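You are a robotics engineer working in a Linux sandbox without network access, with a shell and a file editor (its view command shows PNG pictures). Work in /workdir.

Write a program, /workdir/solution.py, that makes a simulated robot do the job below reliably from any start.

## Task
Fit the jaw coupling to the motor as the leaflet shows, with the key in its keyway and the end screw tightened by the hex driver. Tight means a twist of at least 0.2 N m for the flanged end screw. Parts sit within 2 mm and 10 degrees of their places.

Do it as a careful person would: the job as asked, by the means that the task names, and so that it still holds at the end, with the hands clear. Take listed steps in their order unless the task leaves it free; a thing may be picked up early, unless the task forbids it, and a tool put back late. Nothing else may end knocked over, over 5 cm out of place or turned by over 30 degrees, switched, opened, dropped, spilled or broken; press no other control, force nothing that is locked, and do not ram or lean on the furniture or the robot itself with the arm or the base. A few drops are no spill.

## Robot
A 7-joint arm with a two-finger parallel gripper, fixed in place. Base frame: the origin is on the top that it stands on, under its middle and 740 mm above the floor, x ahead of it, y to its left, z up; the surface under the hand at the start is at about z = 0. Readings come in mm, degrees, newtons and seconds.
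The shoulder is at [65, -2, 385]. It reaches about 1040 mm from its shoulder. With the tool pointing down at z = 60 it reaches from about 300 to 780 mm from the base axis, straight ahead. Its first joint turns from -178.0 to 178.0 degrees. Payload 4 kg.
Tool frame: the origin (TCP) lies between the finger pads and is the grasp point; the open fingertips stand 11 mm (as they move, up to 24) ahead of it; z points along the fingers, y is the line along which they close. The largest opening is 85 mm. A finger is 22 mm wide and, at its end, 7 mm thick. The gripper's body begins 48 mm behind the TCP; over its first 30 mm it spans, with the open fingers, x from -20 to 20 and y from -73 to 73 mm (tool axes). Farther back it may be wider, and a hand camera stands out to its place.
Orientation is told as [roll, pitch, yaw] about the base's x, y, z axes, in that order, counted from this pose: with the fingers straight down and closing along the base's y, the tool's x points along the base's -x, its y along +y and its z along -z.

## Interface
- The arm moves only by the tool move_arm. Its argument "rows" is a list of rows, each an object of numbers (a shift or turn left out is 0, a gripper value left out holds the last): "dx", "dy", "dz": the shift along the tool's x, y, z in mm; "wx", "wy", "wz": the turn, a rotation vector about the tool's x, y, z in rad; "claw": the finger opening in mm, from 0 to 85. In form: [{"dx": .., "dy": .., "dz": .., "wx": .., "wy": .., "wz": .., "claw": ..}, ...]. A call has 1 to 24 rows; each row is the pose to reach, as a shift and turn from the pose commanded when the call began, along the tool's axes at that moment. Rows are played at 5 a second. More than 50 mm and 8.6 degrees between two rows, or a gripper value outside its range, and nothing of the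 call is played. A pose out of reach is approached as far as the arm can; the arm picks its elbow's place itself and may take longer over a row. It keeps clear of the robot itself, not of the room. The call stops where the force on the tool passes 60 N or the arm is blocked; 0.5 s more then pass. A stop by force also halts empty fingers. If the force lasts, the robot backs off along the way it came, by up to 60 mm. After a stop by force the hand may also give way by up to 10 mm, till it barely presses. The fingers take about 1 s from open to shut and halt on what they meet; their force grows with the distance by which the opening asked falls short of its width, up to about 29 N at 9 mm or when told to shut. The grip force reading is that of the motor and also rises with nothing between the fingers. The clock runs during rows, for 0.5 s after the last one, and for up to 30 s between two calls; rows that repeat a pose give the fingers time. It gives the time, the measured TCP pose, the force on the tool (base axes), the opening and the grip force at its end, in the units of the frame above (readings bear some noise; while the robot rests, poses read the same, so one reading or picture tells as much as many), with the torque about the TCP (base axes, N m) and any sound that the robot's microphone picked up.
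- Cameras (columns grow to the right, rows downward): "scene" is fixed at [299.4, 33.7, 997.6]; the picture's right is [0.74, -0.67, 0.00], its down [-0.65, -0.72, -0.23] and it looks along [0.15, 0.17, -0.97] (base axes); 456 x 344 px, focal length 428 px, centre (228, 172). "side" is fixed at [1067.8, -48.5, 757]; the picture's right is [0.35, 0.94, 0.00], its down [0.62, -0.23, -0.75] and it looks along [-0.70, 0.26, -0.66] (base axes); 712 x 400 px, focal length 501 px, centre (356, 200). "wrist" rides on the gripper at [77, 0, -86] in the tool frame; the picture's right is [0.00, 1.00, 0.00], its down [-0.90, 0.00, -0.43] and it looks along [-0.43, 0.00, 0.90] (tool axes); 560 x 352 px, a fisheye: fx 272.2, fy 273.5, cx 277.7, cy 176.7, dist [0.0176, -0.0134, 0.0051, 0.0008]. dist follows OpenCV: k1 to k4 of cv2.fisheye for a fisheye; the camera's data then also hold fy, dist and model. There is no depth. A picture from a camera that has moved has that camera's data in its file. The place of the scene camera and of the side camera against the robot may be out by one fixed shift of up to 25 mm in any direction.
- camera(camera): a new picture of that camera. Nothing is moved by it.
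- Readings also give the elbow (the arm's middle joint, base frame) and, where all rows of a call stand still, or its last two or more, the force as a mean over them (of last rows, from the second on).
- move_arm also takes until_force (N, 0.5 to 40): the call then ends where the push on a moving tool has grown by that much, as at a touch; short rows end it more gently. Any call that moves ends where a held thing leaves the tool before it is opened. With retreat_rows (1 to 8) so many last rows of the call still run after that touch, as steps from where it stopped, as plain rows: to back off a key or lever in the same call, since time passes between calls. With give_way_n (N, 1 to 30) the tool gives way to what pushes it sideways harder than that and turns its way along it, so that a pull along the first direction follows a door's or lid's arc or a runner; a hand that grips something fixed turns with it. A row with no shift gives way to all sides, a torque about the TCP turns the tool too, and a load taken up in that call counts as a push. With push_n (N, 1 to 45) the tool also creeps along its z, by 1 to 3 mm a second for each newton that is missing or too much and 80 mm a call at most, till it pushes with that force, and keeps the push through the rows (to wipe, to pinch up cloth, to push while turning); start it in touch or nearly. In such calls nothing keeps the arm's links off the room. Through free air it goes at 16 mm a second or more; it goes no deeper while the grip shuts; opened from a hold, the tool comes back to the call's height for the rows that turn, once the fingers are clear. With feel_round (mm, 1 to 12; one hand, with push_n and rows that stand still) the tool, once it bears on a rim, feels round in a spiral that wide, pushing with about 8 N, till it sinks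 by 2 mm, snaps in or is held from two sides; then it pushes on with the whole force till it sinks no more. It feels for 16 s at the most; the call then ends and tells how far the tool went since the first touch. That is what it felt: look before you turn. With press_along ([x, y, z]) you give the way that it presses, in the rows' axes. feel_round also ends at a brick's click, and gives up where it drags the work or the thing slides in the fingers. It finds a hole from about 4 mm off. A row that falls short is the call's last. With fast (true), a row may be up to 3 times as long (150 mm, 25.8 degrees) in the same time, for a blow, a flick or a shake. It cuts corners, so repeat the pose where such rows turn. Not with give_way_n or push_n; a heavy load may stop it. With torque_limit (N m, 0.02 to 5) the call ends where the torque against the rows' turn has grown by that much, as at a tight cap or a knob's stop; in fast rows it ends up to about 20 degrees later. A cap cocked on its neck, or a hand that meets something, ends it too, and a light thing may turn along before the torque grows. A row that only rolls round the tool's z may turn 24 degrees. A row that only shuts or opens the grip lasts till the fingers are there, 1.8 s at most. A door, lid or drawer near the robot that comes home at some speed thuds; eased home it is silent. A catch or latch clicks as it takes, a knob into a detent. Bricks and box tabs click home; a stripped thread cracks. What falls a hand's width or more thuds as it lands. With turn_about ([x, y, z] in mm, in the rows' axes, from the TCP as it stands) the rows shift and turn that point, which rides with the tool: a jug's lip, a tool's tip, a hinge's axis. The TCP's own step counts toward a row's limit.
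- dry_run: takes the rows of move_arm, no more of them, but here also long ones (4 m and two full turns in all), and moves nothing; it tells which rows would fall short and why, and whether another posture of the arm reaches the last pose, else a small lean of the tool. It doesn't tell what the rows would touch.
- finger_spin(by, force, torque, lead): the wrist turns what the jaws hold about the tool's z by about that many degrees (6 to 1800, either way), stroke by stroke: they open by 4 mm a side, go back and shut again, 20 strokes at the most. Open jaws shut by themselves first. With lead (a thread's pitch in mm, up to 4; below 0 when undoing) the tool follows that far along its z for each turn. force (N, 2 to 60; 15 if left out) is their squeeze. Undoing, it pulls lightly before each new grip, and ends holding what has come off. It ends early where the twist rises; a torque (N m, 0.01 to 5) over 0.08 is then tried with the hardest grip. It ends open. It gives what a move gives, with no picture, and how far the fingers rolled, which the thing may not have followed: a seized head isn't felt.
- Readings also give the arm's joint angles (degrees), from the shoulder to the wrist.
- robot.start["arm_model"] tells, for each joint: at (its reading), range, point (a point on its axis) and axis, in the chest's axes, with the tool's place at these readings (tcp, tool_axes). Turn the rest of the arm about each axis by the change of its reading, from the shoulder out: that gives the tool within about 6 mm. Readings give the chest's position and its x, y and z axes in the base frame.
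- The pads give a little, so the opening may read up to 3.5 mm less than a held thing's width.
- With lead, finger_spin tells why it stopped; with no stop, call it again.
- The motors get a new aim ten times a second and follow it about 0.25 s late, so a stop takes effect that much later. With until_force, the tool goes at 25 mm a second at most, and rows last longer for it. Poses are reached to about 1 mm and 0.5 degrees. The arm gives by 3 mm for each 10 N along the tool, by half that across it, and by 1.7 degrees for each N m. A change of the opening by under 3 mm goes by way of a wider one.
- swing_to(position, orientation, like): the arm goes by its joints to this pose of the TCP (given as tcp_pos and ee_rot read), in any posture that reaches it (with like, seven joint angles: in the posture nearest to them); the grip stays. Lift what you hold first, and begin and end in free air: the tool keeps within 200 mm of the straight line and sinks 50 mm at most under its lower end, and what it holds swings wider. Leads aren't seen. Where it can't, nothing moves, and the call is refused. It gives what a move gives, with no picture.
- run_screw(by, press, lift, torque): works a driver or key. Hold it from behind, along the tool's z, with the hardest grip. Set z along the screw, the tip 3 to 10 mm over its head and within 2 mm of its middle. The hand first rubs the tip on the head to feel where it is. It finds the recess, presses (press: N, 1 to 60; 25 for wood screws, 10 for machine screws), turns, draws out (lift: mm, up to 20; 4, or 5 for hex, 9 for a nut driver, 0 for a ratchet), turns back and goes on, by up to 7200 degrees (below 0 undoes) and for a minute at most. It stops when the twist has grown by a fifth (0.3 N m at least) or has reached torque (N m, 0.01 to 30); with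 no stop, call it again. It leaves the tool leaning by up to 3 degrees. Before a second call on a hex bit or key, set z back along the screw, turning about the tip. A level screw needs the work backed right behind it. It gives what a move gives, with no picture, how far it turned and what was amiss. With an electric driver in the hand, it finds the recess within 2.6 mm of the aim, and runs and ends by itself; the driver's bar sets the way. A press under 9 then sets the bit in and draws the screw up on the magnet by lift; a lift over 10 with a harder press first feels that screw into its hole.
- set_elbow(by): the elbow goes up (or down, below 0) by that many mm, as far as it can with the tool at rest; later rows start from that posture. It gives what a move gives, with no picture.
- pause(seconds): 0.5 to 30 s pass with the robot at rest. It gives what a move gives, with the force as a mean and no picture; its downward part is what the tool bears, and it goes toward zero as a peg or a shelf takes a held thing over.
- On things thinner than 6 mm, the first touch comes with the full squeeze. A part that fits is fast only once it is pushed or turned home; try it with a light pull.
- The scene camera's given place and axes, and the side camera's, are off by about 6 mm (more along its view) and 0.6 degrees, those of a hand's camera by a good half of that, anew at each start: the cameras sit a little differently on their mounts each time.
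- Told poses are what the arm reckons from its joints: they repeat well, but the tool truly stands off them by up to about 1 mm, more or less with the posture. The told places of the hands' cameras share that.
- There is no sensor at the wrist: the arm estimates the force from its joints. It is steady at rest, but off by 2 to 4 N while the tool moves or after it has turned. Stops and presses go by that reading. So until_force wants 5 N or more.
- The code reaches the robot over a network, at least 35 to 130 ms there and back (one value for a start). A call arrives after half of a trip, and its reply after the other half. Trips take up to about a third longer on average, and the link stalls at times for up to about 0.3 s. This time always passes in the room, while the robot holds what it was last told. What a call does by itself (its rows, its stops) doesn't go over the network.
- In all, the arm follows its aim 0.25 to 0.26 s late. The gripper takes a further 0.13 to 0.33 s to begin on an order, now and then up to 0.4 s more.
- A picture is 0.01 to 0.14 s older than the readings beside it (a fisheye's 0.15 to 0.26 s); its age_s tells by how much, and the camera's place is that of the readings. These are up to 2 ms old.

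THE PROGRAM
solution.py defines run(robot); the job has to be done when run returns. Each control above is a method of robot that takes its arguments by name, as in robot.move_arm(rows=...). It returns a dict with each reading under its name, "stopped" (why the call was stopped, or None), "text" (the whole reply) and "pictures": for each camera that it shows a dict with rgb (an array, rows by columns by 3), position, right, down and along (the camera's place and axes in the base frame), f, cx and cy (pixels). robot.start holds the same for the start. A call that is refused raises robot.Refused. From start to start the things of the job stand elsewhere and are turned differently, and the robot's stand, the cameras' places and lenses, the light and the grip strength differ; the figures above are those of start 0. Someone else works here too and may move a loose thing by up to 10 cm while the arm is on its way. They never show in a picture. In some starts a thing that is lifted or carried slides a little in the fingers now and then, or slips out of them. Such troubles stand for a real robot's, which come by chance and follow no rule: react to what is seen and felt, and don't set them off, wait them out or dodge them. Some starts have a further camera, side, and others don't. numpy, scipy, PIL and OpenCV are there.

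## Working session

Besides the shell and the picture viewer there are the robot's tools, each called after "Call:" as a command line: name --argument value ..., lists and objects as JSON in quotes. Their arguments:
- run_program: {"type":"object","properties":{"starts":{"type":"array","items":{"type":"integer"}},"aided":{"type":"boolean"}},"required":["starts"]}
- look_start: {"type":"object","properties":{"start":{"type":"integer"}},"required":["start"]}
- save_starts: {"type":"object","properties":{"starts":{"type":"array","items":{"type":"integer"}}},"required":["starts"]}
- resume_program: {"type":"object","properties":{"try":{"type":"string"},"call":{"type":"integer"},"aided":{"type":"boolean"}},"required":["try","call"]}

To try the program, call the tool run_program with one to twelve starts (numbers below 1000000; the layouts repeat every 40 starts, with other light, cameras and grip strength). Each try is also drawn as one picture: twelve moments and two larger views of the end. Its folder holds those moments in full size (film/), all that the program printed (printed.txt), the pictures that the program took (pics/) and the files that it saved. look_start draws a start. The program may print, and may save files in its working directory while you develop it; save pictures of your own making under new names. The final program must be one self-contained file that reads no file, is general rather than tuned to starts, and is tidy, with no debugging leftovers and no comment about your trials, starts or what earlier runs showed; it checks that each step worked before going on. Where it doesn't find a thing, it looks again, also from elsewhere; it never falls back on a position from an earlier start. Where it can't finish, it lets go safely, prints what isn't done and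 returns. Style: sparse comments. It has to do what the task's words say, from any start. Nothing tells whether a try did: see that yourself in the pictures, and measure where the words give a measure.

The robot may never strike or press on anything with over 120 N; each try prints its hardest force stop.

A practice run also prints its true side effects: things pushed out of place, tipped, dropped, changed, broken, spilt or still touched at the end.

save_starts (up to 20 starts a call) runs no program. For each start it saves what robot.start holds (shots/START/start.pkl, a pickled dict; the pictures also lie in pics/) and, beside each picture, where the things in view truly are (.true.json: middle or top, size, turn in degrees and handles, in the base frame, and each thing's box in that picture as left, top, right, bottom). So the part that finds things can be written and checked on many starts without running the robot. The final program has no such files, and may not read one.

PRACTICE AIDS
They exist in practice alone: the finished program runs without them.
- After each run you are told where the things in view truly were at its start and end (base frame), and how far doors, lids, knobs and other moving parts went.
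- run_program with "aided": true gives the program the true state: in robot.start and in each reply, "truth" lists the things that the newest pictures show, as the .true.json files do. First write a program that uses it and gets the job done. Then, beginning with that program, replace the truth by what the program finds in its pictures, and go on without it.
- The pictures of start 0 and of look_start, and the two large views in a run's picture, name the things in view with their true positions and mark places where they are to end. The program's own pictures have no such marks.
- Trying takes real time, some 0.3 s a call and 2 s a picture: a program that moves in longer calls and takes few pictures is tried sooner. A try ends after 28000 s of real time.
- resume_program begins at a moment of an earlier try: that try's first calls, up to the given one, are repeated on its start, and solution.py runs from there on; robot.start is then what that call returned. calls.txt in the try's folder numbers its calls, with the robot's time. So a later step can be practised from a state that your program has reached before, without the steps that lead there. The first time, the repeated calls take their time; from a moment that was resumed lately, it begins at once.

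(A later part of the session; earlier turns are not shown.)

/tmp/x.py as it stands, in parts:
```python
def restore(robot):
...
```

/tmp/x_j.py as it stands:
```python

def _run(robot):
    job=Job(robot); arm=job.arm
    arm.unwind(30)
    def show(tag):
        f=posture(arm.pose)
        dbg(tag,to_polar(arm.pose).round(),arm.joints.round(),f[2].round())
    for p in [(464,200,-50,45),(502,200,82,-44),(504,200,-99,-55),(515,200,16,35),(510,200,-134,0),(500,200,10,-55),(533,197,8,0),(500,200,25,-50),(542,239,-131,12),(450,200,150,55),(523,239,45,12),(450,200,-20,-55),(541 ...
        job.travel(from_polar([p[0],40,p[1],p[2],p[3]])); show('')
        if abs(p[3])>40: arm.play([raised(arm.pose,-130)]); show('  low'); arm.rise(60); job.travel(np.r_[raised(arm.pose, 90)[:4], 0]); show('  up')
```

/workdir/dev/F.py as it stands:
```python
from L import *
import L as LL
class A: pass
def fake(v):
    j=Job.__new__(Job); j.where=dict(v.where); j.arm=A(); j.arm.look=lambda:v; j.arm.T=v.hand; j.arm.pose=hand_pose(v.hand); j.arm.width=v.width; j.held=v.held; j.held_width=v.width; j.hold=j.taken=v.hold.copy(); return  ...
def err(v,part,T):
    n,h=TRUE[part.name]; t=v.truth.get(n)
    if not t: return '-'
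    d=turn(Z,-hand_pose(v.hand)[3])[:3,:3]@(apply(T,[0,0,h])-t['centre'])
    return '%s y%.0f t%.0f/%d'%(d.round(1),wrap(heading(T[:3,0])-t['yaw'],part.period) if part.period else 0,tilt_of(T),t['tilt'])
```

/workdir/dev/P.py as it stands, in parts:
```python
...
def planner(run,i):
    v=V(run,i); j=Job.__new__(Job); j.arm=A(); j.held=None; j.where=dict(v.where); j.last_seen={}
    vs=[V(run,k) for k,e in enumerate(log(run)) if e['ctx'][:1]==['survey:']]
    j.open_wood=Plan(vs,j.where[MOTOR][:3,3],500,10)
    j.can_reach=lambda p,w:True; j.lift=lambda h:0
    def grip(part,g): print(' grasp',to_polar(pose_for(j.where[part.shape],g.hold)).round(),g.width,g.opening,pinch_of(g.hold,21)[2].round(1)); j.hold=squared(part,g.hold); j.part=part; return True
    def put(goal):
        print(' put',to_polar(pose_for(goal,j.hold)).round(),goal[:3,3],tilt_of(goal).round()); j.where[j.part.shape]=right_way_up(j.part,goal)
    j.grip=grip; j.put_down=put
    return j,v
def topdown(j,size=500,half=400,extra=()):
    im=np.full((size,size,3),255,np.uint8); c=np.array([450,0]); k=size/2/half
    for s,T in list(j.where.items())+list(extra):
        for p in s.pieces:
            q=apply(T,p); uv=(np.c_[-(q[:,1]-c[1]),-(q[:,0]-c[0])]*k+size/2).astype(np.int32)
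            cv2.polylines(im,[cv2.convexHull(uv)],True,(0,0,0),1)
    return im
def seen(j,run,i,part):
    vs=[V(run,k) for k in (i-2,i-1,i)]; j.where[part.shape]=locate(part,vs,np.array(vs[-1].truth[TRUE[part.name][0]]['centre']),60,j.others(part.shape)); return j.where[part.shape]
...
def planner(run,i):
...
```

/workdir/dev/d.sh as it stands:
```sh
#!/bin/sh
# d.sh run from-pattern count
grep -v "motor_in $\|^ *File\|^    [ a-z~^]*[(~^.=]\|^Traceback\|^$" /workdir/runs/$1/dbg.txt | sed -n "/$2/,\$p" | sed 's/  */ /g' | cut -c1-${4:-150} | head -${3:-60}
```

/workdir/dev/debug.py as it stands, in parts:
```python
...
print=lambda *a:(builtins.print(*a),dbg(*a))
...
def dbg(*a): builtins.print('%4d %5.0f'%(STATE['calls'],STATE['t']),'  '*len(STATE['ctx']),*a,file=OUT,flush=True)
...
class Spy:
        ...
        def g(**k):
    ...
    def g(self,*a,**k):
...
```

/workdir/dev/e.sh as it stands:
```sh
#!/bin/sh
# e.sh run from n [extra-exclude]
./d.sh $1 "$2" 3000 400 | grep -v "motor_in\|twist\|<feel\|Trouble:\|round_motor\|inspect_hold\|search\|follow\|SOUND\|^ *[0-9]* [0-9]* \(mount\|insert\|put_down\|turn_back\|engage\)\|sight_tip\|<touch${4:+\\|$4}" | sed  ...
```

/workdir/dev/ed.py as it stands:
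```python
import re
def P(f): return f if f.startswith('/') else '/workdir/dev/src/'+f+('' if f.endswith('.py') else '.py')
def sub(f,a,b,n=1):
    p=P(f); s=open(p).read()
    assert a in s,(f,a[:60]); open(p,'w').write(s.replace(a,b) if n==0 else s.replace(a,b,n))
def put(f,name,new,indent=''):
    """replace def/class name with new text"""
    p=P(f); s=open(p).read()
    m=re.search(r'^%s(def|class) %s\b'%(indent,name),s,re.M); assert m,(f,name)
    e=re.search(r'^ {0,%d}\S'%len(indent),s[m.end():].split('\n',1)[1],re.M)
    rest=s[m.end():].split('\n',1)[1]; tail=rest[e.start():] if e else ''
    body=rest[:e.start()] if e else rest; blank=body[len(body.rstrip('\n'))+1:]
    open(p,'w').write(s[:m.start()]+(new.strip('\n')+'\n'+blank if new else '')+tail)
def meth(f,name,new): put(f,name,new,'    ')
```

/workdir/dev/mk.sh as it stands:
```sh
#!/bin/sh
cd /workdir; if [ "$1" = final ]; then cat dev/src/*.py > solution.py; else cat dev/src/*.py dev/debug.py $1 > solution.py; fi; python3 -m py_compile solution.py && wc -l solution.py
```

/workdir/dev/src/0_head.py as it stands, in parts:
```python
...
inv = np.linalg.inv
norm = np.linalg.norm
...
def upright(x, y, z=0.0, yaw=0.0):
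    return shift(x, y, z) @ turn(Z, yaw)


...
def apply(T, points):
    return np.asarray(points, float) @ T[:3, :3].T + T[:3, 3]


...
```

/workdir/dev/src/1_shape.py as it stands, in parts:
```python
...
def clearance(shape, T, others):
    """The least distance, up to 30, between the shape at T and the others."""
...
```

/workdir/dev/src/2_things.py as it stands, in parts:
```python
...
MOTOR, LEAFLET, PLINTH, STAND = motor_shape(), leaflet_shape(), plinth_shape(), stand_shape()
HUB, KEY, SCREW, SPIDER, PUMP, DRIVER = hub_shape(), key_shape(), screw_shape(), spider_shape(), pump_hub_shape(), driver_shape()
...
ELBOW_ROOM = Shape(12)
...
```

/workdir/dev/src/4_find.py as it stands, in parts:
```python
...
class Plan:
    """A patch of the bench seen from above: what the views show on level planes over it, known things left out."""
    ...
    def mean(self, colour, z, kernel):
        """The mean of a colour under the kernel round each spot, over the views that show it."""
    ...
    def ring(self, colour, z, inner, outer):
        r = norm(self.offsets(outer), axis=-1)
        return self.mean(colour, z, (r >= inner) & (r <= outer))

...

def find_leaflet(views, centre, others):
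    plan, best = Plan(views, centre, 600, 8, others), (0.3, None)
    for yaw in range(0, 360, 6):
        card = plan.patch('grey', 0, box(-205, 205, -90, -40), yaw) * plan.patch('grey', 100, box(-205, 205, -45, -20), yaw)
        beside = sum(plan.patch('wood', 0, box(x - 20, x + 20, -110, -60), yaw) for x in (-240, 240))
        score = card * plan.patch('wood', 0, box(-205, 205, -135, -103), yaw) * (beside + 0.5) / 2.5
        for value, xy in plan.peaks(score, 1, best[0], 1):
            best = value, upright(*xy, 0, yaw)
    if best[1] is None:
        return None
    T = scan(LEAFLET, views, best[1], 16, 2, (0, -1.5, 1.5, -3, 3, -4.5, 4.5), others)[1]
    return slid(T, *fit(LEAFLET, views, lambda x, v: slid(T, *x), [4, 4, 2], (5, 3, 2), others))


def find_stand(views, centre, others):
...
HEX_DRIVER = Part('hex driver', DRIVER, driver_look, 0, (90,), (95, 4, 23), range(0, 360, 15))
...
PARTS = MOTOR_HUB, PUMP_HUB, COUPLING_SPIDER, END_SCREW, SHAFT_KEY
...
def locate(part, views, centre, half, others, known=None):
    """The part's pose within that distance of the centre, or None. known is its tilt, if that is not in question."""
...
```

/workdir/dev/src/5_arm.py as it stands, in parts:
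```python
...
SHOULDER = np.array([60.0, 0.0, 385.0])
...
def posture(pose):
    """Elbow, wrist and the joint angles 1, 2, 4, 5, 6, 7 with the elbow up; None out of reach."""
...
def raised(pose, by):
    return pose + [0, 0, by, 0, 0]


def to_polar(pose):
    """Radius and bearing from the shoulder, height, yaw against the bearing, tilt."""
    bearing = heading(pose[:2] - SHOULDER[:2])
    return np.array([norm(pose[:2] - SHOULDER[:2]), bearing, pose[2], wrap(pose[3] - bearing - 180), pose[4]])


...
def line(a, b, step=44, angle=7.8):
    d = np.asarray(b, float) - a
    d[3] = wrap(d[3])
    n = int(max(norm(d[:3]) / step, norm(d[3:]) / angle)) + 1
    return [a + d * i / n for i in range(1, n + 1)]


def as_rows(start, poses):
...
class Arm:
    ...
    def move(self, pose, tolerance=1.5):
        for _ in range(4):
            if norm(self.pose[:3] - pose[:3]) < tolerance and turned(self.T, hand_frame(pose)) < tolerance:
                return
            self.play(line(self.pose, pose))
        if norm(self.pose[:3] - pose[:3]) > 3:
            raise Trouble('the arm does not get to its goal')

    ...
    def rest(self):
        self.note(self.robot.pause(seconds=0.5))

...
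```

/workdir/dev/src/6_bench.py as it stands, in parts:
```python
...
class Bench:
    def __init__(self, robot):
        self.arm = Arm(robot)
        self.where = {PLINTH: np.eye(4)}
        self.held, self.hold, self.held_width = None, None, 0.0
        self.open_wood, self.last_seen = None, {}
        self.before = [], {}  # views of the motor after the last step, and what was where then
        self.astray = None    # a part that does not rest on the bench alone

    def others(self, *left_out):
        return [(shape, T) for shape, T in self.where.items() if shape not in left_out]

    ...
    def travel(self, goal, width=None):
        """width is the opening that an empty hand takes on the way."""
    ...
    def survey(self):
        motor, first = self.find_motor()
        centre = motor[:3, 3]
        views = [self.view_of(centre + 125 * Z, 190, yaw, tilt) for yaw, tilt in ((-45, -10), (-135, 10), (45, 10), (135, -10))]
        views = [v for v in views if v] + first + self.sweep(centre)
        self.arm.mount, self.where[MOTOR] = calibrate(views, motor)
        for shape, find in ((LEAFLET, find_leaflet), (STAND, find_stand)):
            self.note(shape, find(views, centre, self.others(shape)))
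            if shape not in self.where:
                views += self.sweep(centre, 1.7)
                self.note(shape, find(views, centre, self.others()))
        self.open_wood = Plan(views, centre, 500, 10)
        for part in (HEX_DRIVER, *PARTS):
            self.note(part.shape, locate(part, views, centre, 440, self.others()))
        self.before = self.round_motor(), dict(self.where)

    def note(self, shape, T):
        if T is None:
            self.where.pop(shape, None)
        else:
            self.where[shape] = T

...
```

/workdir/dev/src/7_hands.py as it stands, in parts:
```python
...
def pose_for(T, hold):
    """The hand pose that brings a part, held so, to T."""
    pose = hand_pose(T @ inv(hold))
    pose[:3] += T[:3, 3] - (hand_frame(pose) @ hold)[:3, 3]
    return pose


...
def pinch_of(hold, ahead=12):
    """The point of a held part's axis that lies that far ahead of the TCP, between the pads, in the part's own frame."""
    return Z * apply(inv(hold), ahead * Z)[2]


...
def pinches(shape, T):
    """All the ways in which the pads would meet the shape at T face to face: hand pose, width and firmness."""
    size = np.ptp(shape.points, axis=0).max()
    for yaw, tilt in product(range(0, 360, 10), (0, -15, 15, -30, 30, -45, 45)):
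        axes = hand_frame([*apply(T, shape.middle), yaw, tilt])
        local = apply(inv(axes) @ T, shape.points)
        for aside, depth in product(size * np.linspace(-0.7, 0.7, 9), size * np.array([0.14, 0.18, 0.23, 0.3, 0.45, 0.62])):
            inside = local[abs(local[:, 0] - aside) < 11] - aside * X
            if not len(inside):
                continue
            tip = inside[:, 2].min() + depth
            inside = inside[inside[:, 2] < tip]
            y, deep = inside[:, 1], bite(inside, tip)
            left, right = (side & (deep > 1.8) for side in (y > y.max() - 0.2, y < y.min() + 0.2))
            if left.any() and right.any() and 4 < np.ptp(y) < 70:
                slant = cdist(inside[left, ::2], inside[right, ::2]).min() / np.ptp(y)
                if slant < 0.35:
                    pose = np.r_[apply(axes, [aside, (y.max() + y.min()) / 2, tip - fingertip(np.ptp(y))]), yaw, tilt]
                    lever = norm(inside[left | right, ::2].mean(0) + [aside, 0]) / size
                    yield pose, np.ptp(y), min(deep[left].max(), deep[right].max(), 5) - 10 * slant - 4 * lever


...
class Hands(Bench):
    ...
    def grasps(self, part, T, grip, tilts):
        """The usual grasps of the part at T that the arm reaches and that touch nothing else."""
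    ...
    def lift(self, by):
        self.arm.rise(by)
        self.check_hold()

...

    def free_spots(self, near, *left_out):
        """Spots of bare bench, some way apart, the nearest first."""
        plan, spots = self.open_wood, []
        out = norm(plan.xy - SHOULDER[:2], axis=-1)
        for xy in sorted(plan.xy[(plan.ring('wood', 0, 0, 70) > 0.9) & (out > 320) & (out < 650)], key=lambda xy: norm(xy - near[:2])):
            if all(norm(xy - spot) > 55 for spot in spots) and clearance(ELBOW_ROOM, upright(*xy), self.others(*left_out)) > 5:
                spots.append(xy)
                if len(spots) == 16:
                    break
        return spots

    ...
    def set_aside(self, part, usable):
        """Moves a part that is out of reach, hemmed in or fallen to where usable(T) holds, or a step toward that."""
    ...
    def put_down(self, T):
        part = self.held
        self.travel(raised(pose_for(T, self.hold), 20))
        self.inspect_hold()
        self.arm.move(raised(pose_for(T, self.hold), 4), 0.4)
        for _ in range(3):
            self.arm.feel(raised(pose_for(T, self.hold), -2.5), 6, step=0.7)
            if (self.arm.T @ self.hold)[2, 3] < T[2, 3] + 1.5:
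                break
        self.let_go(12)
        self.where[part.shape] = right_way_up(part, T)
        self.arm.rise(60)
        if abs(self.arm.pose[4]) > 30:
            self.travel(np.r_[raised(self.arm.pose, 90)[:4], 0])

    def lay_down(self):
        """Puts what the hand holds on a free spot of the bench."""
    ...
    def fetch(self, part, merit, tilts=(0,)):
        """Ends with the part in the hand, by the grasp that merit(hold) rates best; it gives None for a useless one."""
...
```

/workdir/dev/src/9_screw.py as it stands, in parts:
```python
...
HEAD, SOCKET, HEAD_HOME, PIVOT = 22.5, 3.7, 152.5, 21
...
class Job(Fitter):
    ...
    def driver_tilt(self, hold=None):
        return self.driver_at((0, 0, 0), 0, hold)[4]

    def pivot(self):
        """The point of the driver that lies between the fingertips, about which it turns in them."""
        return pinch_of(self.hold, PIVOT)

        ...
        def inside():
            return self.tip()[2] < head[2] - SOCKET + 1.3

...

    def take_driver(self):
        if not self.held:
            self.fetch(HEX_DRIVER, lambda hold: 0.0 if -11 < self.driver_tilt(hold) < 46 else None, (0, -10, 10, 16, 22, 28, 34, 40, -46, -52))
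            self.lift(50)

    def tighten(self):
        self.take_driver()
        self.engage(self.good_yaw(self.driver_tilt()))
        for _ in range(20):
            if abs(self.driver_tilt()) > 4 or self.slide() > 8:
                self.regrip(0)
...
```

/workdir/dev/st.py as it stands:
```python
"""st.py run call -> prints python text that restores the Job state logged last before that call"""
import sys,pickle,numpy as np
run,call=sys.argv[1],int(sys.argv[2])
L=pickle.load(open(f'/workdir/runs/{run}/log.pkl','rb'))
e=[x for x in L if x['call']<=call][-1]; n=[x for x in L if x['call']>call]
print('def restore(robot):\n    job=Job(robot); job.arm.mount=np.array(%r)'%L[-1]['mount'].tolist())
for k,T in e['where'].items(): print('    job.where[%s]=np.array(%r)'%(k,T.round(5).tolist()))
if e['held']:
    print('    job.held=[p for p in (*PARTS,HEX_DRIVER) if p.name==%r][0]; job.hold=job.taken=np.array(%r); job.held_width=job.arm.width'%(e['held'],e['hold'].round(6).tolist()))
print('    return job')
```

Call:
run_program --starts '[14,15,16,17,18,19,20,21,22,24,25,26]' --aided true

```text
start 14: the program ran to its end; ended at 1257 s after 832 calls; force stops 0; side effects: none; picture: runs/036_start14/film.png
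truly, at the start (base frame, mm): motor hub middle [559.0, 79.0, 20.0], turned -16.0 degrees; shaft key middle [498.0, -5.0, 12.0], turned 58.0 degrees; coupling spider middle [693.0, 271.0, 8.0], turned 79.0 degrees; pump hub middle [637.0, 396.0, 20.0], turned -43.0 degrees; flanged end screw middle [301.0, 77.0, 11.0], turned -157.0 degrees; hex driver middle [293.0, 149.0, 71.0], turned -131.0 degrees; parts block middle [330.0, 190.0, 17.0], turned -131.0 degrees; leaflet middle [759.0, -40.0, 133.0], turned -140.0 degrees
truly, at the end (base frame, mm): motor hub middle [502.0, 205.0, 139.0], turned -134.0 degrees; shaft key middle [495.0, 212.0, 131.0], turned 135.0 degrees; coupling spider middle [502.0, 206.0, 152.0], turned 45.0 degrees; pump hub middle [502.0, 206.0, 165.0], turned -15.0 degrees; flanged end screw middle [502.0, 205.0, 141.0], turned 63.0 degrees; hex driver middle [293.0, 148.0, 71.0], turned -91.0 degrees; parts block middle [330.0, 190.0, 17.0], turned -131.0 degrees; leaflet middle [759.0, -40.0, 133.0], turned -140.0 degrees
The coupling is fitted and the end screw is tight.

start 15: the program ran to its end; ended at 538 s after 374 calls; force stops 0; side effects: none; picture: runs/036_start15/film.png
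truly, at the start (base frame, mm): motor hub middle [824.0, 3.0, 20.0], turned 73.0 degrees; shaft key middle [526.0, 169.0, 12.0], turned 20.0 degrees; coupling spider middle [585.0, -114.0, 8.0], turned -158.0 degrees; pump hub middle [582.0, 158.0, 20.0], turned -177.0 degrees; flanged end screw middle [330.0, 151.0, 11.0], turned -149.0 degrees
truly, at the end (base frame, mm): motor hub middle [500.0, 40.0, 139.0], turned 180.0 degrees; shaft key middle [500.0, 49.0, 131.0], turned -2.0 degrees; coupling spider middle [585.0, -114.0, 8.0], turned -158.0 degrees; pump hub middle [582.0, 158.0, 20.0], turned -177.0 degrees; flanged end screw middle [500.0, 40.0, 147.0], turned 179.0 degrees; hex driver middle [477.0, -41.0, 12.0], turned -86.0 degrees; leaflet middle [585.0, -294.0, 133.0], turned -174.0 degrees; parts block middle [282.0, -63.0, 17.0], turned 157.0 degrees
Trouble: the hex driver slipped out of the fingers.
Trouble: the arm does not get to its goal.
Trouble: the hex driver slipped out of the fingers.
Trouble: the hex driver lies where the hand cannot take it.
Trouble: the hex driver lies where the hand cannot take it.
Trouble: the hex driver lies where the hand cannot take it.
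Not done: tighten the end screw; put the driver back in its stand; fit the spider; fit the pump hub.

start 16: the simulator could not run this start; take another

start 17: the program ran to its end; ended at 1006 s after 664 calls; force stops 0; side effects: none; picture: runs/036_start17/film.png
truly, at the start (base frame, mm): motor hub middle [13.0, 331.0, 20.0], turned -96.0 degrees; coupling spider middle [172.0, 523.0, 8.0], turned 97.0 degrees; pump hub middle [342.0, 376.0, 20.0], turned 161.0 degrees; flanged end screw middle [72.0, 265.0, 11.0], turned 85.0 degrees; leaflet middle [549.0, 316.0, 133.0], turned -95.0 degrees; hex driver middle [217.0, 93.0, 71.0], turned -103.0 degrees; parts block middle [230.0, 147.0, 17.0], turned -103.0 degrees
truly, at the end (base frame, mm): motor hub middle [210.0, 400.0, 139.0], turned -89.0 degrees; coupling spider middle [211.0, 400.0, 152.0], turned 90.0 degrees; pump hub middle [211.0, 400.0, 165.0], turned 150.0 degrees; flanged end screw middle [210.0, 400.0, 141.0], turned 36.0 degrees; hex driver middle [218.0, 93.0, 71.0], turned -66.0 degrees; leaflet middle [549.0, 316.0, 133.0], turned -95.0 degrees; parts block middle [230.0, 147.0, 17.0], turned -103.0 degrees
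The coupling is fitted and the end screw is tight.

start 18: the program ran to its end; ended at 1149 s after 771 calls; force stops 0; side effects: none; picture: runs/036_start18/film.png
truly, at the start (base frame, mm): motor hub middle [367.0, 240.0, 20.0], turned -62.0 degrees; coupling spider middle [413.0, 13.0, 8.0], turned 127.0 degrees; pump hub middle [501.0, 399.0, 20.0], turned -87.0 degrees; flanged end screw middle [687.0, 417.0, 11.0], turned -117.0 degrees
truly, at the end (base frame, mm): motor hub middle [523.0, 255.0, 139.0], turned 45.0 degrees; coupling spider middle [524.0, 255.0, 152.0], turned 166.0 degrees; pump hub middle [524.0, 256.0, 165.0], turned -74.0 degrees; flanged end screw middle [523.0, 255.0, 141.0], turned -15.0 degrees; hex driver middle [715.0, 479.0, 71.0], turned 125.0 degrees; parts block middle [675.0, 442.0, 17.0], turned 41.0 degrees; leaflet middle [234.0, 418.0, 133.0], turned 42.0 degrees
The coupling is fitted and the end screw is tight.

start 19: the program ran to its end; ended at 1188 s after 770 calls; force stops 0; side effects: none; picture: runs/036_start19/film.png
truly, at the start (base frame, mm): motor hub middle [414.0, 41.0, 20.0], turned -70.0 degrees; shaft key middle [684.0, 84.0, 12.0], turned 134.0 degrees; coupling spider middle [421.0, 136.0, 8.0], turned 173.0 degrees; pump hub middle [346.0, 174.0, 20.0], turned 173.0 degrees; flanged end screw middle [794.0, 160.0, 11.0], turned -48.0 degrees; leaflet middle [673.0, 353.0, 133.0], turned 19.0 degrees; hex driver middle [863.0, 37.0, 71.0], turned -14.0 degrees; parts block middle [809.0, 50.0, 17.0], turned -14.0 degrees
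truly, at the end (base frame, mm): motor hub middle [550.0, 110.0, 139.0], turned 0.0 degrees; shaft key middle [550.0, 101.0, 131.0], turned -179.0 degrees; coupling spider middle [551.0, 110.0, 152.0], turned 60.0 degrees; pump hub middle [551.0, 110.0, 165.0], turned 120.0 degrees; flanged end screw middle [550.0, 110.0, 141.0], turned -85.0 degrees; leaflet middle [673.0, 353.0, 133.0], turned 19.0 degrees; hex driver middle [862.0, 38.0, 71.0], turned 48.0 degrees; parts block middle [808.0, 51.0, 17.0], turned -14.0 degrees
The coupling is fitted and the end screw is tight.

start 20: the program ran to its end; ended at 1025 s after 674 calls; force stops 0; side effects: none; picture: runs/036_start20/film.png
truly, at the start (base frame, mm): motor hub middle [86.0, 452.0, 20.0], turned -109.0 degrees; shaft key middle [371.0, 355.0, 12.0], turned 9.0 degrees; coupling spider middle [421.0, 323.0, 8.0], turned 99.0 degrees; pump hub middle [334.0, 730.0, 20.0], turned -6.0 degrees; flanged end screw middle [338.0, 172.0, 11.0], turned 64.0 degrees; lid middle [680.0, -80.0, 153.0], turned -75.0 degrees; hex driver middle [151.0, 111.0, 71.0], turned -108.0 degrees; leaflet middle [601.0, 333.0, 133.0], turned -89.0 degrees; penetrating oil can middle [680.0, -80.0, 81.0], turned -75.0 degrees
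truly, at the end (base frame, mm): motor hub middle [260.0, 400.0, 139.0], turned -89.0 degrees; coupling spider middle [260.0, 401.0, 152.0], turned 90.0 degrees; pump hub middle [260.0, 401.0, 165.0], turned 30.0 degrees; flanged end screw middle [260.0, 400.0, 141.0], turned 91.0 degrees; hex driver middle [153.0, 111.0, 71.0], turned -12.0 degrees; leaflet middle [601.0, 333.0, 133.0], turned -89.0 degrees; parts block middle [168.0, 163.0, 17.0], turned -107.0 degrees
The coupling is fitted and the end screw is tight.

start 21: the simulator could not run this start; take another

start 22: the program ran to its end; ended at 967 s after 644 calls; force stops 0; side effects: none; picture: runs/036_start22/film.png
truly, at the start (base frame, mm): motor hub middle [610.0, -338.0, 20.0], turned 95.0 degrees; coupling spider middle [594.0, -56.0, 8.0], turned 78.0 degrees; pump hub middle [843.0, -180.0, 20.0], turned 78.0 degrees; flanged end screw middle [293.0, -301.0, 11.0], turned -168.0 degrees; hex driver middle [303.0, -234.0, 71.0], turned -156.0 degrees; leaflet middle [537.0, -526.0, 133.0], turned -174.0 degrees; parts block middle [353.0, -212.0, 17.0], turned -156.0 degrees; lid middle [70.0, -630.0, 153.0], turned -165.0 degrees
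truly, at the end (base frame, mm): motor hub middle [550.0, -210.0, 139.0], turned -179.0 degrees; coupling spider middle [551.0, -210.0, 152.0], turned 60.0 degrees; pump hub middle [551.0, -211.0, 165.0], turned -60.0 degrees; flanged end screw middle [550.0, -210.0, 141.0], turned -112.0 degrees; hex driver middle [304.0, -236.0, 71.0], turned -107.0 degrees; parts block middle [353.0, -212.0, 17.0], turned -155.0 degrees; leaflet middle [537.0, -526.0, 133.0], turned -174.0 degrees
The coupling is fitted and the end screw is tight.

start 24: the program ran to its end; ended at 1177 s after 774 calls; force stops 0; side effects: none; picture: runs/036_start24/film.png
truly, at the start (base frame, mm): motor hub middle [434.0, 277.0, 20.0], turned 153.0 degrees; shaft key middle [317.0, 166.0, 12.0], turned 1.0 degrees; coupling spider middle [662.0, 231.0, 8.0], turned -55.0 degrees; pump hub middle [615.0, 37.0, 20.0], turned -180.0 degrees; flanged end screw middle [504.0, -101.0, 11.0], turned -3.0 degrees; hex driver middle [277.0, -64.0, 71.0], turned -101.0 degrees
truly, at the end (base frame, mm): motor hub middle [467.0, 99.0, 139.0], turned -135.0 degrees; shaft key middle [460.0, 105.0, 131.0], turned -47.0 degrees; coupling spider middle [467.0, 99.0, 152.0], turned -74.0 degrees; pump hub middle [467.0, 99.0, 165.0], turned -135.0 degrees; flanged end screw middle [467.0, 99.0, 141.0], turned -19.0 degrees; hex driver middle [275.0, -63.0, 71.0], turned 90.0 degrees; parts block middle [288.0, -9.0, 17.0], turned -101.0 degrees; leaflet middle [616.0, -223.0, 133.0], turned -126.0 degrees
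Trouble: the pump hub slipped out of the fingers.
The coupling is fitted and the end screw is tight.

start 25: the simulator could not run this start; take another

start 26: the program ran to its end; ended at 963 s after 630 calls; force stops 0; side effects: none; picture: runs/036_start26/film.png
truly, at the start (base frame, mm): motor hub middle [620.0, -88.0, 20.0], turned -103.0 degrees; shaft key middle [568.0, -87.0, 12.0], turned 84.0 degrees; coupling spider middle [834.0, -150.0, 8.0], turned -83.0 degrees; pump hub middle [712.0, -266.0, 20.0], turned 26.0 degrees; flanged end screw middle [372.0, -138.0, 11.0], turned -116.0 degrees
truly, at the end (base frame, mm): motor hub middle [550.0, -210.0, 139.0], turned -180.0 degrees; shaft key middle [550.0, -201.0, 131.0], turned 0.0 degrees; coupling spider middle [551.0, -210.0, 152.0], turned -120.0 degrees; pump hub middle [551.0, -211.0, 165.0], turned 180.0 degrees; flanged end screw middle [550.0, -210.0, 141.0], turned -109.0 degrees; hex driver middle [324.0, -260.0, 71.0], turned -106.0 degrees; parts block middle [373.0, -236.0, 17.0], turned -155.0 degrees; leaflet middle [539.0, -566.0, 133.0], turned -172.0 degrees
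The coupling is fitted and the end screw is tight.
```

```bash
cd /workdir/dev; for s in 16 21 25; do ls ../runs/036_start$s 2>&1 | tr '\n' ' '; tail -2 ../runs/036_start$s/dbg.txt | cut -c1-150; done; free -m | head -2; df -h /workdir | tail -1; ./e.sh 036_start15 tighten 40
```

```text
dbg.txt pics printed.txt solution.py   75   103  <survey mount [ 1.69  1.71 -0.04 -0.18  0.05  0.19] motor [571.8 205.    0. ] y-135 motor hub [619.1 374.8   0.2] y-23; pump hub [779.7 25
  75   103  mount motor hub
dbg.txt pics printed.txt solution.py   92   131      <feel False left [-0.3  0.2 -1.3] foot 8.6 F [ 3.4 -0.7 -1.5]
  93   132      put_down [573.3 397.6   0. ] y-135
dbg.txt pics printed.txt solution.py  103   134      <motor_in [ 0.22 -0.09 -0.12]
 108   143      <feel True left [-0.08  0.1   3.11] foot 119.5 F [-0.3 -0.3  1.3]
               total        used        free      shared  buff/cache   available
Mem:            3984         379        3247          13         590        3604
/dev/vda        252G  6.7G   75G   9% /
268 tighten
272 <grip False polar[182. -14. 238. -1. 16.]w 39.2/39
288 <grip True polar[183. -14. 118. -1. 22.]w 23.4/39
290 STOP move_arm stopped in row 14: the held thing left the tool;[469.3, 16.7, 316.4][3.0, 0.5, 0.1]0.0
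291 TROUBLE in engage the hex driver slipped out of the fingers
292 tighten
304 <examine #58 True err[1.4 -1.1 -0.4]yaw0 tilt 90/90
304 set_aside hex driver 
321 <grip True polar[386. -10. 33. -113. 0.]w 23.1/39
331 TROUBLE in put_down the arm does not get to its goal
331 tighten
332 STOP move_arm stopped in row 24: the held thing left the tool;[495.6, -83.4, 318.8][2.7, -1.8, -2.8]0.0
333 TROUBLE in engage the hex driver slipped out of the fingers
334 tighten
347 <examine #65 True err[1.1 4.5 -0.1]yaw0 tilt 90/90
347 set_aside hex driver 
347 <odd_grasp None
347 TROUBLE in set_aside the hex driver lies where the hand cannot take it
348 tighten
360 <examine #68 True err[1.1 -0.3 -0.1]yaw0 tilt 90/90
360 set_aside hex driver 
360 <odd_grasp None
360 TROUBLE in set_aside the hex driver lies where the hand cannot take it
361 tighten
373 <examine #71 True err[1.2 -0.6 -0.1]yaw0 tilt 90/90
373 set_aside hex driver 
373 <odd_grasp None
373 TROUBLE in set_aside the hex driver lies where the hand cannot take it
374 Not done: tighten the end screw; put the driver back in its stand; fit the spider; fit the pump hub.
```

```bash
cd /workdir/dev && ./d.sh 036_start15 "set_aside hex" 16 200; python3 - <<'E'
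from P import *
r='036_start15'
ims=[cv2.resize(V(r,i).rgb[...,::-1],None,fx=0.9,fy=0.9) for i in (62,64,65)]
j,v=planner(r,65); seen(j,r,65,HEX_DRIVER); T=j.where[DRIVER]; print(apply(inv(j.where[MOTOR])@T,[[0,0,0],[0,0,68],[0,0,134]]).round())
ims.append(cv2.resize(topdown(j,317,300),(504,317)))
cv2.imwrite('/tmp/a.png',np.vstack([np.hstack(ims[:2]),np.hstack(ims[2:])]))
E
```

```text
 304 412 set_aside hex driver 
 309 426 <follow #59 True err[-1.5 0.6 -0.5] yaw0 tilt 90/90
 312 429 <follow #60 True err[-1.3 0.7 -0.4] yaw0 tilt 90/90
 314 434 <feel False left [ 0.64 -0.35 0.22] foot F [ 0.4 1. -2.3]
 321 441 <grip True polar [ 386. -10. 33. -113. 0.] w 23.1/39
 322 443 <feel False left [-0.5 0.2 0.2] foot 22.0 F [ 2.8 0.5 -2. ]
 323 444 put_down [ 312.7 -423.8 11.9] y150
 327 453 <inspect_hold #62 hold [94.89 -0.07 20.52] pitch -90.2 err[ 0.1 -0.9 5.4] yaw0 tilt 90/95 a0.57
 331 457 TROUBLE in put_down the arm does not get to its goal
 331 457 Trouble: the arm does not get to its goal.
 331 457 tighten
 331 457 engage 315.12
 332 463 STOP move_arm stopped in row 24: the held thing left the tool; the commanded pose is now the measured one [495.6, -83.4, 318.8] [2.7, -1.8, -2.8] 0.0
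 332 463 SOUND heard thud, thud, thud
 333 464 TROUBLE in engage the hex driver slipped out of the fingers
 333 464 Trouble: the hex driver slipped out of the fingers.
[[ 90.  82.  12.]
 [ 22.  82.  12.]
 [-44.  82.  12.]]
```

View /tmp/a.png

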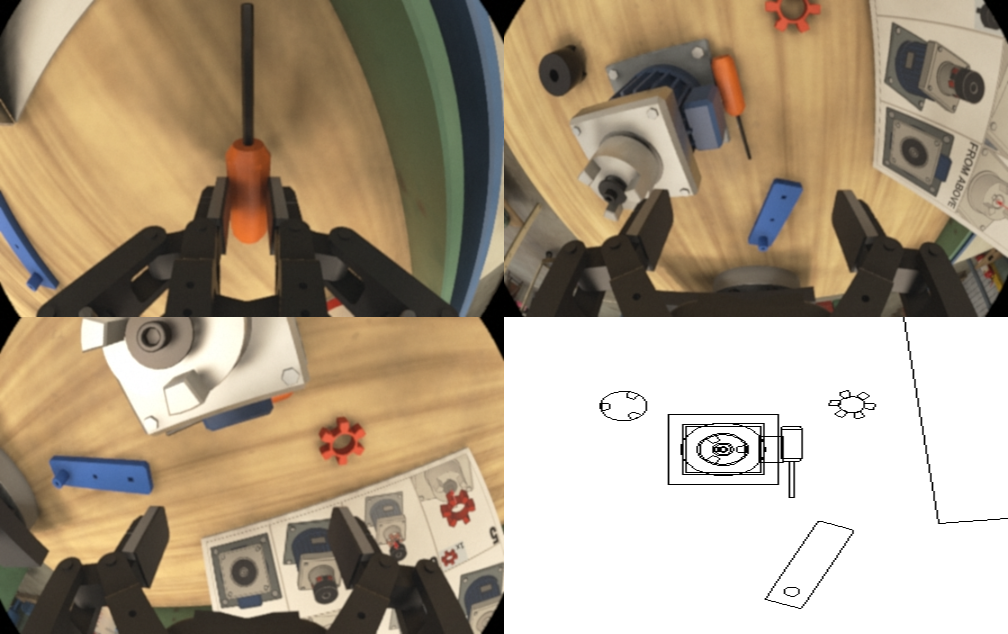

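```bash
cd /workdir/dev && python3 st.py 036_start15 327 > /tmp/x_j.py && cat >> /tmp/x_j.py <<'E'
def _run(robot):
    job=restore(robot); arm=job.arm
    arm.rest()
    dbg('joints',arm.joints,'pose',arm.pose,'polar',to_polar(arm.pose),'model',posture(arm.pose)[2])
    for i in range(2):
        r=robot.move_arm(rows=as_rows(arm.T,line(arm.pose,raised(arm.pose,-8)))); arm.note(r); dbg(r['text'][:600].replace('\n','; '))
E
./mk.sh /tmp/x_j.py; sed -n '322,333p' ../runs/036_start15/calls.txt
```

```text
1972 solution.py
322 442.6 s move_arm
323 443.5 s move_arm
324 449.5 s move_arm
325 451.5 s move_arm
326 452.7 s pause
327 453.0 s camera
328 454.1 s move_arm
329 455.1 s move_arm
330 456.0 s move_arm
331 457.0 s move_arm
332 462.7 s move_arm
333 464.0 s pause
```

Call:
resume_program --try "036_start15" --call 331 --aided true

```text
start 15: the program ran to its end; ended at 460 s after 3 calls; force stops 0; side effects: wc driver is still touched; picture: runs/037_start15/film.png
truly, at the start (base frame, mm): motor hub middle [824.0, 3.0, 20.0], turned 73.0 degrees; shaft key middle [526.0, 169.0, 12.0], turned 20.0 degrees; coupling spider middle [585.0, -114.0, 8.0], turned -158.0 degrees; pump hub middle [582.0, 158.0, 20.0], turned -177.0 degrees; flanged end screw middle [330.0, 151.0, 11.0], turned -149.0 degrees
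truly, at the end (base frame, mm): motor hub middle [500.0, 40.0, 139.0], turned 180.0 degrees; shaft key middle [500.0, 49.0, 131.0], turned -2.0 degrees; coupling spider middle [585.0, -114.0, 8.0], turned -158.0 degrees; pump hub middle [582.0, 158.0, 20.0], turned -177.0 degrees; flanged end screw middle [500.0, 40.0, 147.0], turned 179.0 degrees; hex driver middle [255.0, -393.0, 12.0], turned -120.0 degrees; penetrating oil can middle [20.0, -380.0, 81.0], turned -165.0 degrees; lid middle [20.0, -380.0, 153.0], turned -165.0 degrees; parts block middle [282.0, -63.0, 17.0], turned 157.0 degrees; leaflet middle [585.0, -294.0, 133.0], turned -174.0 degrees; leaflet middle [500.0, -701.0, 133.0], turned 0.0 degrees
```

```bash
cd /workdir/dev && cut -c1-520 ../runs/037_start15/dbg.txt
```

```text
   1   458  joints [-81.   53.9 -22.4 112.2  50.1  24.   -9.7] pose [ 231.1 -377.8   39.9 -209.6    0. ] polar [414.74 -65.63  39.9   36.03   0.  ] model [-65.63  50.8  112.82   0.    16.38  36.03]
   2   459  t: 458.9; tcp_pos: [231.2, -378.2, 39.9]; ee_rot: [0.4, 0.0, 150.5]; ft_force: [2.7, 7.0, 43.3]; ft_torque: [0.11, 0.39, 0.0]; width: 20.3; grip_force: 20.5; joint angles: [-80.9, 53.9, -22.2, 112.3, 50.2, 23.7, -9.8]; elbow: [108.1, -334.8, 635.2]; joints allow a turn about the tool's z of: [270.0, -200.0]; chest position: [-0.1, 0.1, 384.8]; chest axes: [[1.0, 0.0, 0.0003], [0.0, 1.0, -0.0006], [-0.0003, 0.0006, 1.0]]
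   3   460  t: 459.7; tcp_pos: [231.1, -379.2, 23.9]; ee_rot: [-0.1, -0.2, 150.0]; ft_force: [0.1, 2.2, 24.9]; ft_torque: [-0.38, -0.01, 0.13]; width: 22.8; grip_force: 20.6; joint angles: [-80.2, 56.0, -20.8, 111.4, 50.8, 22.4, -10.4]; elbow: [112.9, -343.2, 622.0]; joints allow a turn about the tool's z of: [270.0, -200.0]; chest position: [-0.1, -0.0, 384.8]; chest axes: [[1.0, 0.0, 0.0002], [0.0, 1.0, -0.0004], [-0.0002, 0.0004, 1.0]]
```

```bash
cd /workdir/dev && python3 - <<'E'
from ed import *
sub('7_hands','''        self.arm.move(raised(pose_for(T, self.hold), 4), 0.4)
''','''        self.arm.move(raised(pose_for(T, self.hold), 14), 0.4)
''')
sub('7_hands','''        self.travel(raised(pose_for(T, self.hold), 20))
''','''        self.travel(raised(pose_for(T, self.hold), 25))
''')
sub('7_hands','''    size = np.ptp(shape.points, axis=0).max()
''','''    size = np.ptp(shape.points, axis=0).max()
    depths = [depth for depth in (3.4, 4.4, 5.5, 7.5, 11, 15, 19, 25) if depth < 0.65 * size]
''')
sub('7_hands','''size * np.array([0.14, 0.18, 0.23, 0.3, 0.45, 0.62])):''','''depths):''')
meth('9_screw','take_driver','''    def take_driver(self):
        def merit(hold):
            return 0.0 if -11 < self.driver_tilt(hold) < 46 and pinch_of(hold, PIVOT)[2] > 76 else None

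        if self.held and not (-20 < self.driver_tilt() < 55 and self.pivot()[2] > 70):
            self.lay_down()
        if not self.held:
            self.fetch(HEX_DRIVER, merit, (0, -10, 10, 16, 22, 28, 34, 40, -46, -52))
            self.lift(50)
''')
sub('9_screw','''        def merit(hold):
            return 0.0 if -11 < self.driver_tilt(hold) < 46 and pinch_of(hold, PIVOT)[2] > 76 else None

''','')
sub('9_screw','''self.fetch(HEX_DRIVER, merit, (0,''','''self.fetch(HEX_DRIVER, lambda hold: 0.0 if -11 < self.driver_tilt(hold) < 46 else None, (0,''')
E
sed -n '/def take_driver/,/lift(50)/p' src/9_screw.py
cat > t17.py <<'E'
from P import *
r='036_start15'
j,v=planner(r,65); seen(j,r,65,HEX_DRIVER)
for k in range(3):
    t=time.time()
    T=j.where[DRIVER]
    useful=lambda T:[g for g in j.grasps(HEX_DRIVER,T,HEX_DRIVER.grip,(0,-10,10,16,22,28,34,40,-46,-52)) if -11<j.driver_tilt(g.hold)<46]
    if useful(T): print('usable'); break
    j.set_aside(HEX_DRIVER,lambda g:bool(useful(g))); print('%.1f s'%(time.time()-t))
E
timeout 300 python3 -u t17.py
```

```text
    def take_driver(self):
        if self.held and not (-20 < self.driver_tilt() < 55 and self.pivot()[2] > 70):
            self.lay_down()
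        if not self.held:
            self.fetch(HEX_DRIVER, lambda hold: 0.0 if -11 < self.driver_tilt(hold) < 46 else None, (0, -10, 10, 16, 22, 28, 34, 40, -46, -52))
            self.lift(50)
 grasp [348.  -7.  32.   7.   0.] 5.4002012548849585 12.400201254884959 -3.4
 put [323.  31.  32.  -1.   0.] [341.11 165.78  11.95] 90.0
2.0 s
 grasp [421.  30.  33.  -0.   0.] 23 39 95.0
 put [447.  32.  33.  58.   0.] [439.26 142.21  11.95] 90.0
2.8 s
usable
```

```bash
cd /workdir/dev && python3 - <<'E'
from ed import *
sub('7_hands','''lever = norm(inside[left | right, ::2].mean(0) + [aside, 0]) / size''','''lever = norm(inside[left | right, ::2].mean(0) + [aside, 0])''')
sub('7_hands','''- 10 * slant - 4 * lever''','''- 10 * slant - lever / 7''')
E
timeout 300 python3 -u t17.py; cat > t18.py <<'E'
from P import *
import resource
rss=lambda t:print(t,resource.getrusage(resource.RUSAGE_SELF).ru_maxrss//1024,round(time.process_time(),1))
rss('import'); r='036_start15'; L_=log(r); rss('log')
vs=[V(r,k) for k,e in enumerate(L_) if e['ctx']==['survey:']]; rss('views %d'%len(vs))
M=V(r,20).where[MOTOR]; c=M[:3,3]; o=[(MOTOR,M),(PLINTH,np.eye(4))]
find_leaflet(vs,c,o); rss('leaflet'); find_stand(vs,c,o); rss('stand')
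for p in (HEX_DRIVER,*PARTS): locate(p,vs,c,440,o); rss(p.name)
E
timeout 300 python3 -u t18.py
```

```text
 grasp [453.  -7.  31. -83.  30.] 66.30032275407085 73.30032275407085 101.1
 put [400. -15.  31. -15.  30.] [ 385.68 -188.8    11.95] 90.0
1.9 s
 grasp [ 388.  -16.   33. -104.    0.] 23 39 95.0
 put [411. -66.  33.  36.   0.] [ 307.41 -424.22   11.95] 90.0
1.4 s
usable
import 101 0.5
log 138 0.5
views 14 324 1.0
leaflet 336 2.9
stand 342 4.9
hex driver 388 6.1
motor hub 388 8.8
pump hub 388 10.3
spider 388 10.9
end screw 388 11.9
key 431 13.2
```

```bash
dmesg 2>/dev/null | grep -i "oom\|killed" | tail -5; cd /workdir/runs; for d in 036_*; do echo $d $(stat -c %y $d/solution.py | cut -c12-19) $(ls -t --time-style=+%T -l $d/pics | sed -n 2p | awk '{print $6}') $(ls -tr --time-style=+%T -l $d/pics | sed -n 2p | awk '{print $6}'); done; cat 036_start16/printed.txt | tail -3
```

```text
036_start14 06:44:42 00:00:00 00:00:00
036_start15 06:44:42 00:00:00 00:00:00
036_start16 06:45:55 00:00:00 00:00:00
036_start17 06:45:11 00:00:00 00:00:00
036_start18 06:45:51 00:00:00 00:00:00
036_start19 06:45:53 00:00:00 00:00:00
036_start20 06:45:55 00:00:00 00:00:00
036_start21 06:45:15 00:00:00 00:00:00
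036_start22 06:44:43 00:00:00 00:00:00
036_start24 06:45:12 00:00:00 00:00:00
036_start25 06:44:40 00:00:00 00:00:00
036_start26 06:45:11 00:00:00 00:00:00
```

```bash
cd /workdir/dev && python3 - <<'E'
from ed import *
sub('6_bench','''        self.open_wood = Plan(views, centre, 500, 10)
''','''        self.bare = bare_spots(views, centre)
''')
sub('6_bench','''self.open_wood, self.last_seen = None, {}''','''self.bare, self.last_seen = [], {}''')
meth('7_hands','free_spots','''    def free_spots(self, near, *left_out):
        """Spots of bare bench within easy reach, some way apart, the nearest first."""
        spots = []
        for xy in sorted((xy for xy in self.bare if 320 < norm(xy - SHOULDER[:2]) < 650), key=lambda xy: norm(xy - near[:2])):
            if all(norm(xy - spot) > 55 for spot in spots) and clearance(ELBOW_ROOM, upright(*xy), self.others(*left_out)) > 5:
                spots.append(xy)
                if len(spots) == 16:
                    break
        return spots
''')
sub('4_find','''def find_leaflet(''','''def bare_spots(views, centre):
    plan = Plan(views, centre, 500, 10)
    return plan.xy[plan.ring('wood', 0, 0, 70) > 0.9]


def find_leaflet(''')
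sub('/workdir/dev/P.py',"j.open_wood=Plan(vs,j.where[MOTOR][:3,3],500,10)","j.bare=bare_spots(vs,j.where[MOTOR][:3,3])")
E
timeout 300 python3 -u t17.py | tail -2; ./mk.sh
```

```text
1.4 s
usable
1960 solution.py
```

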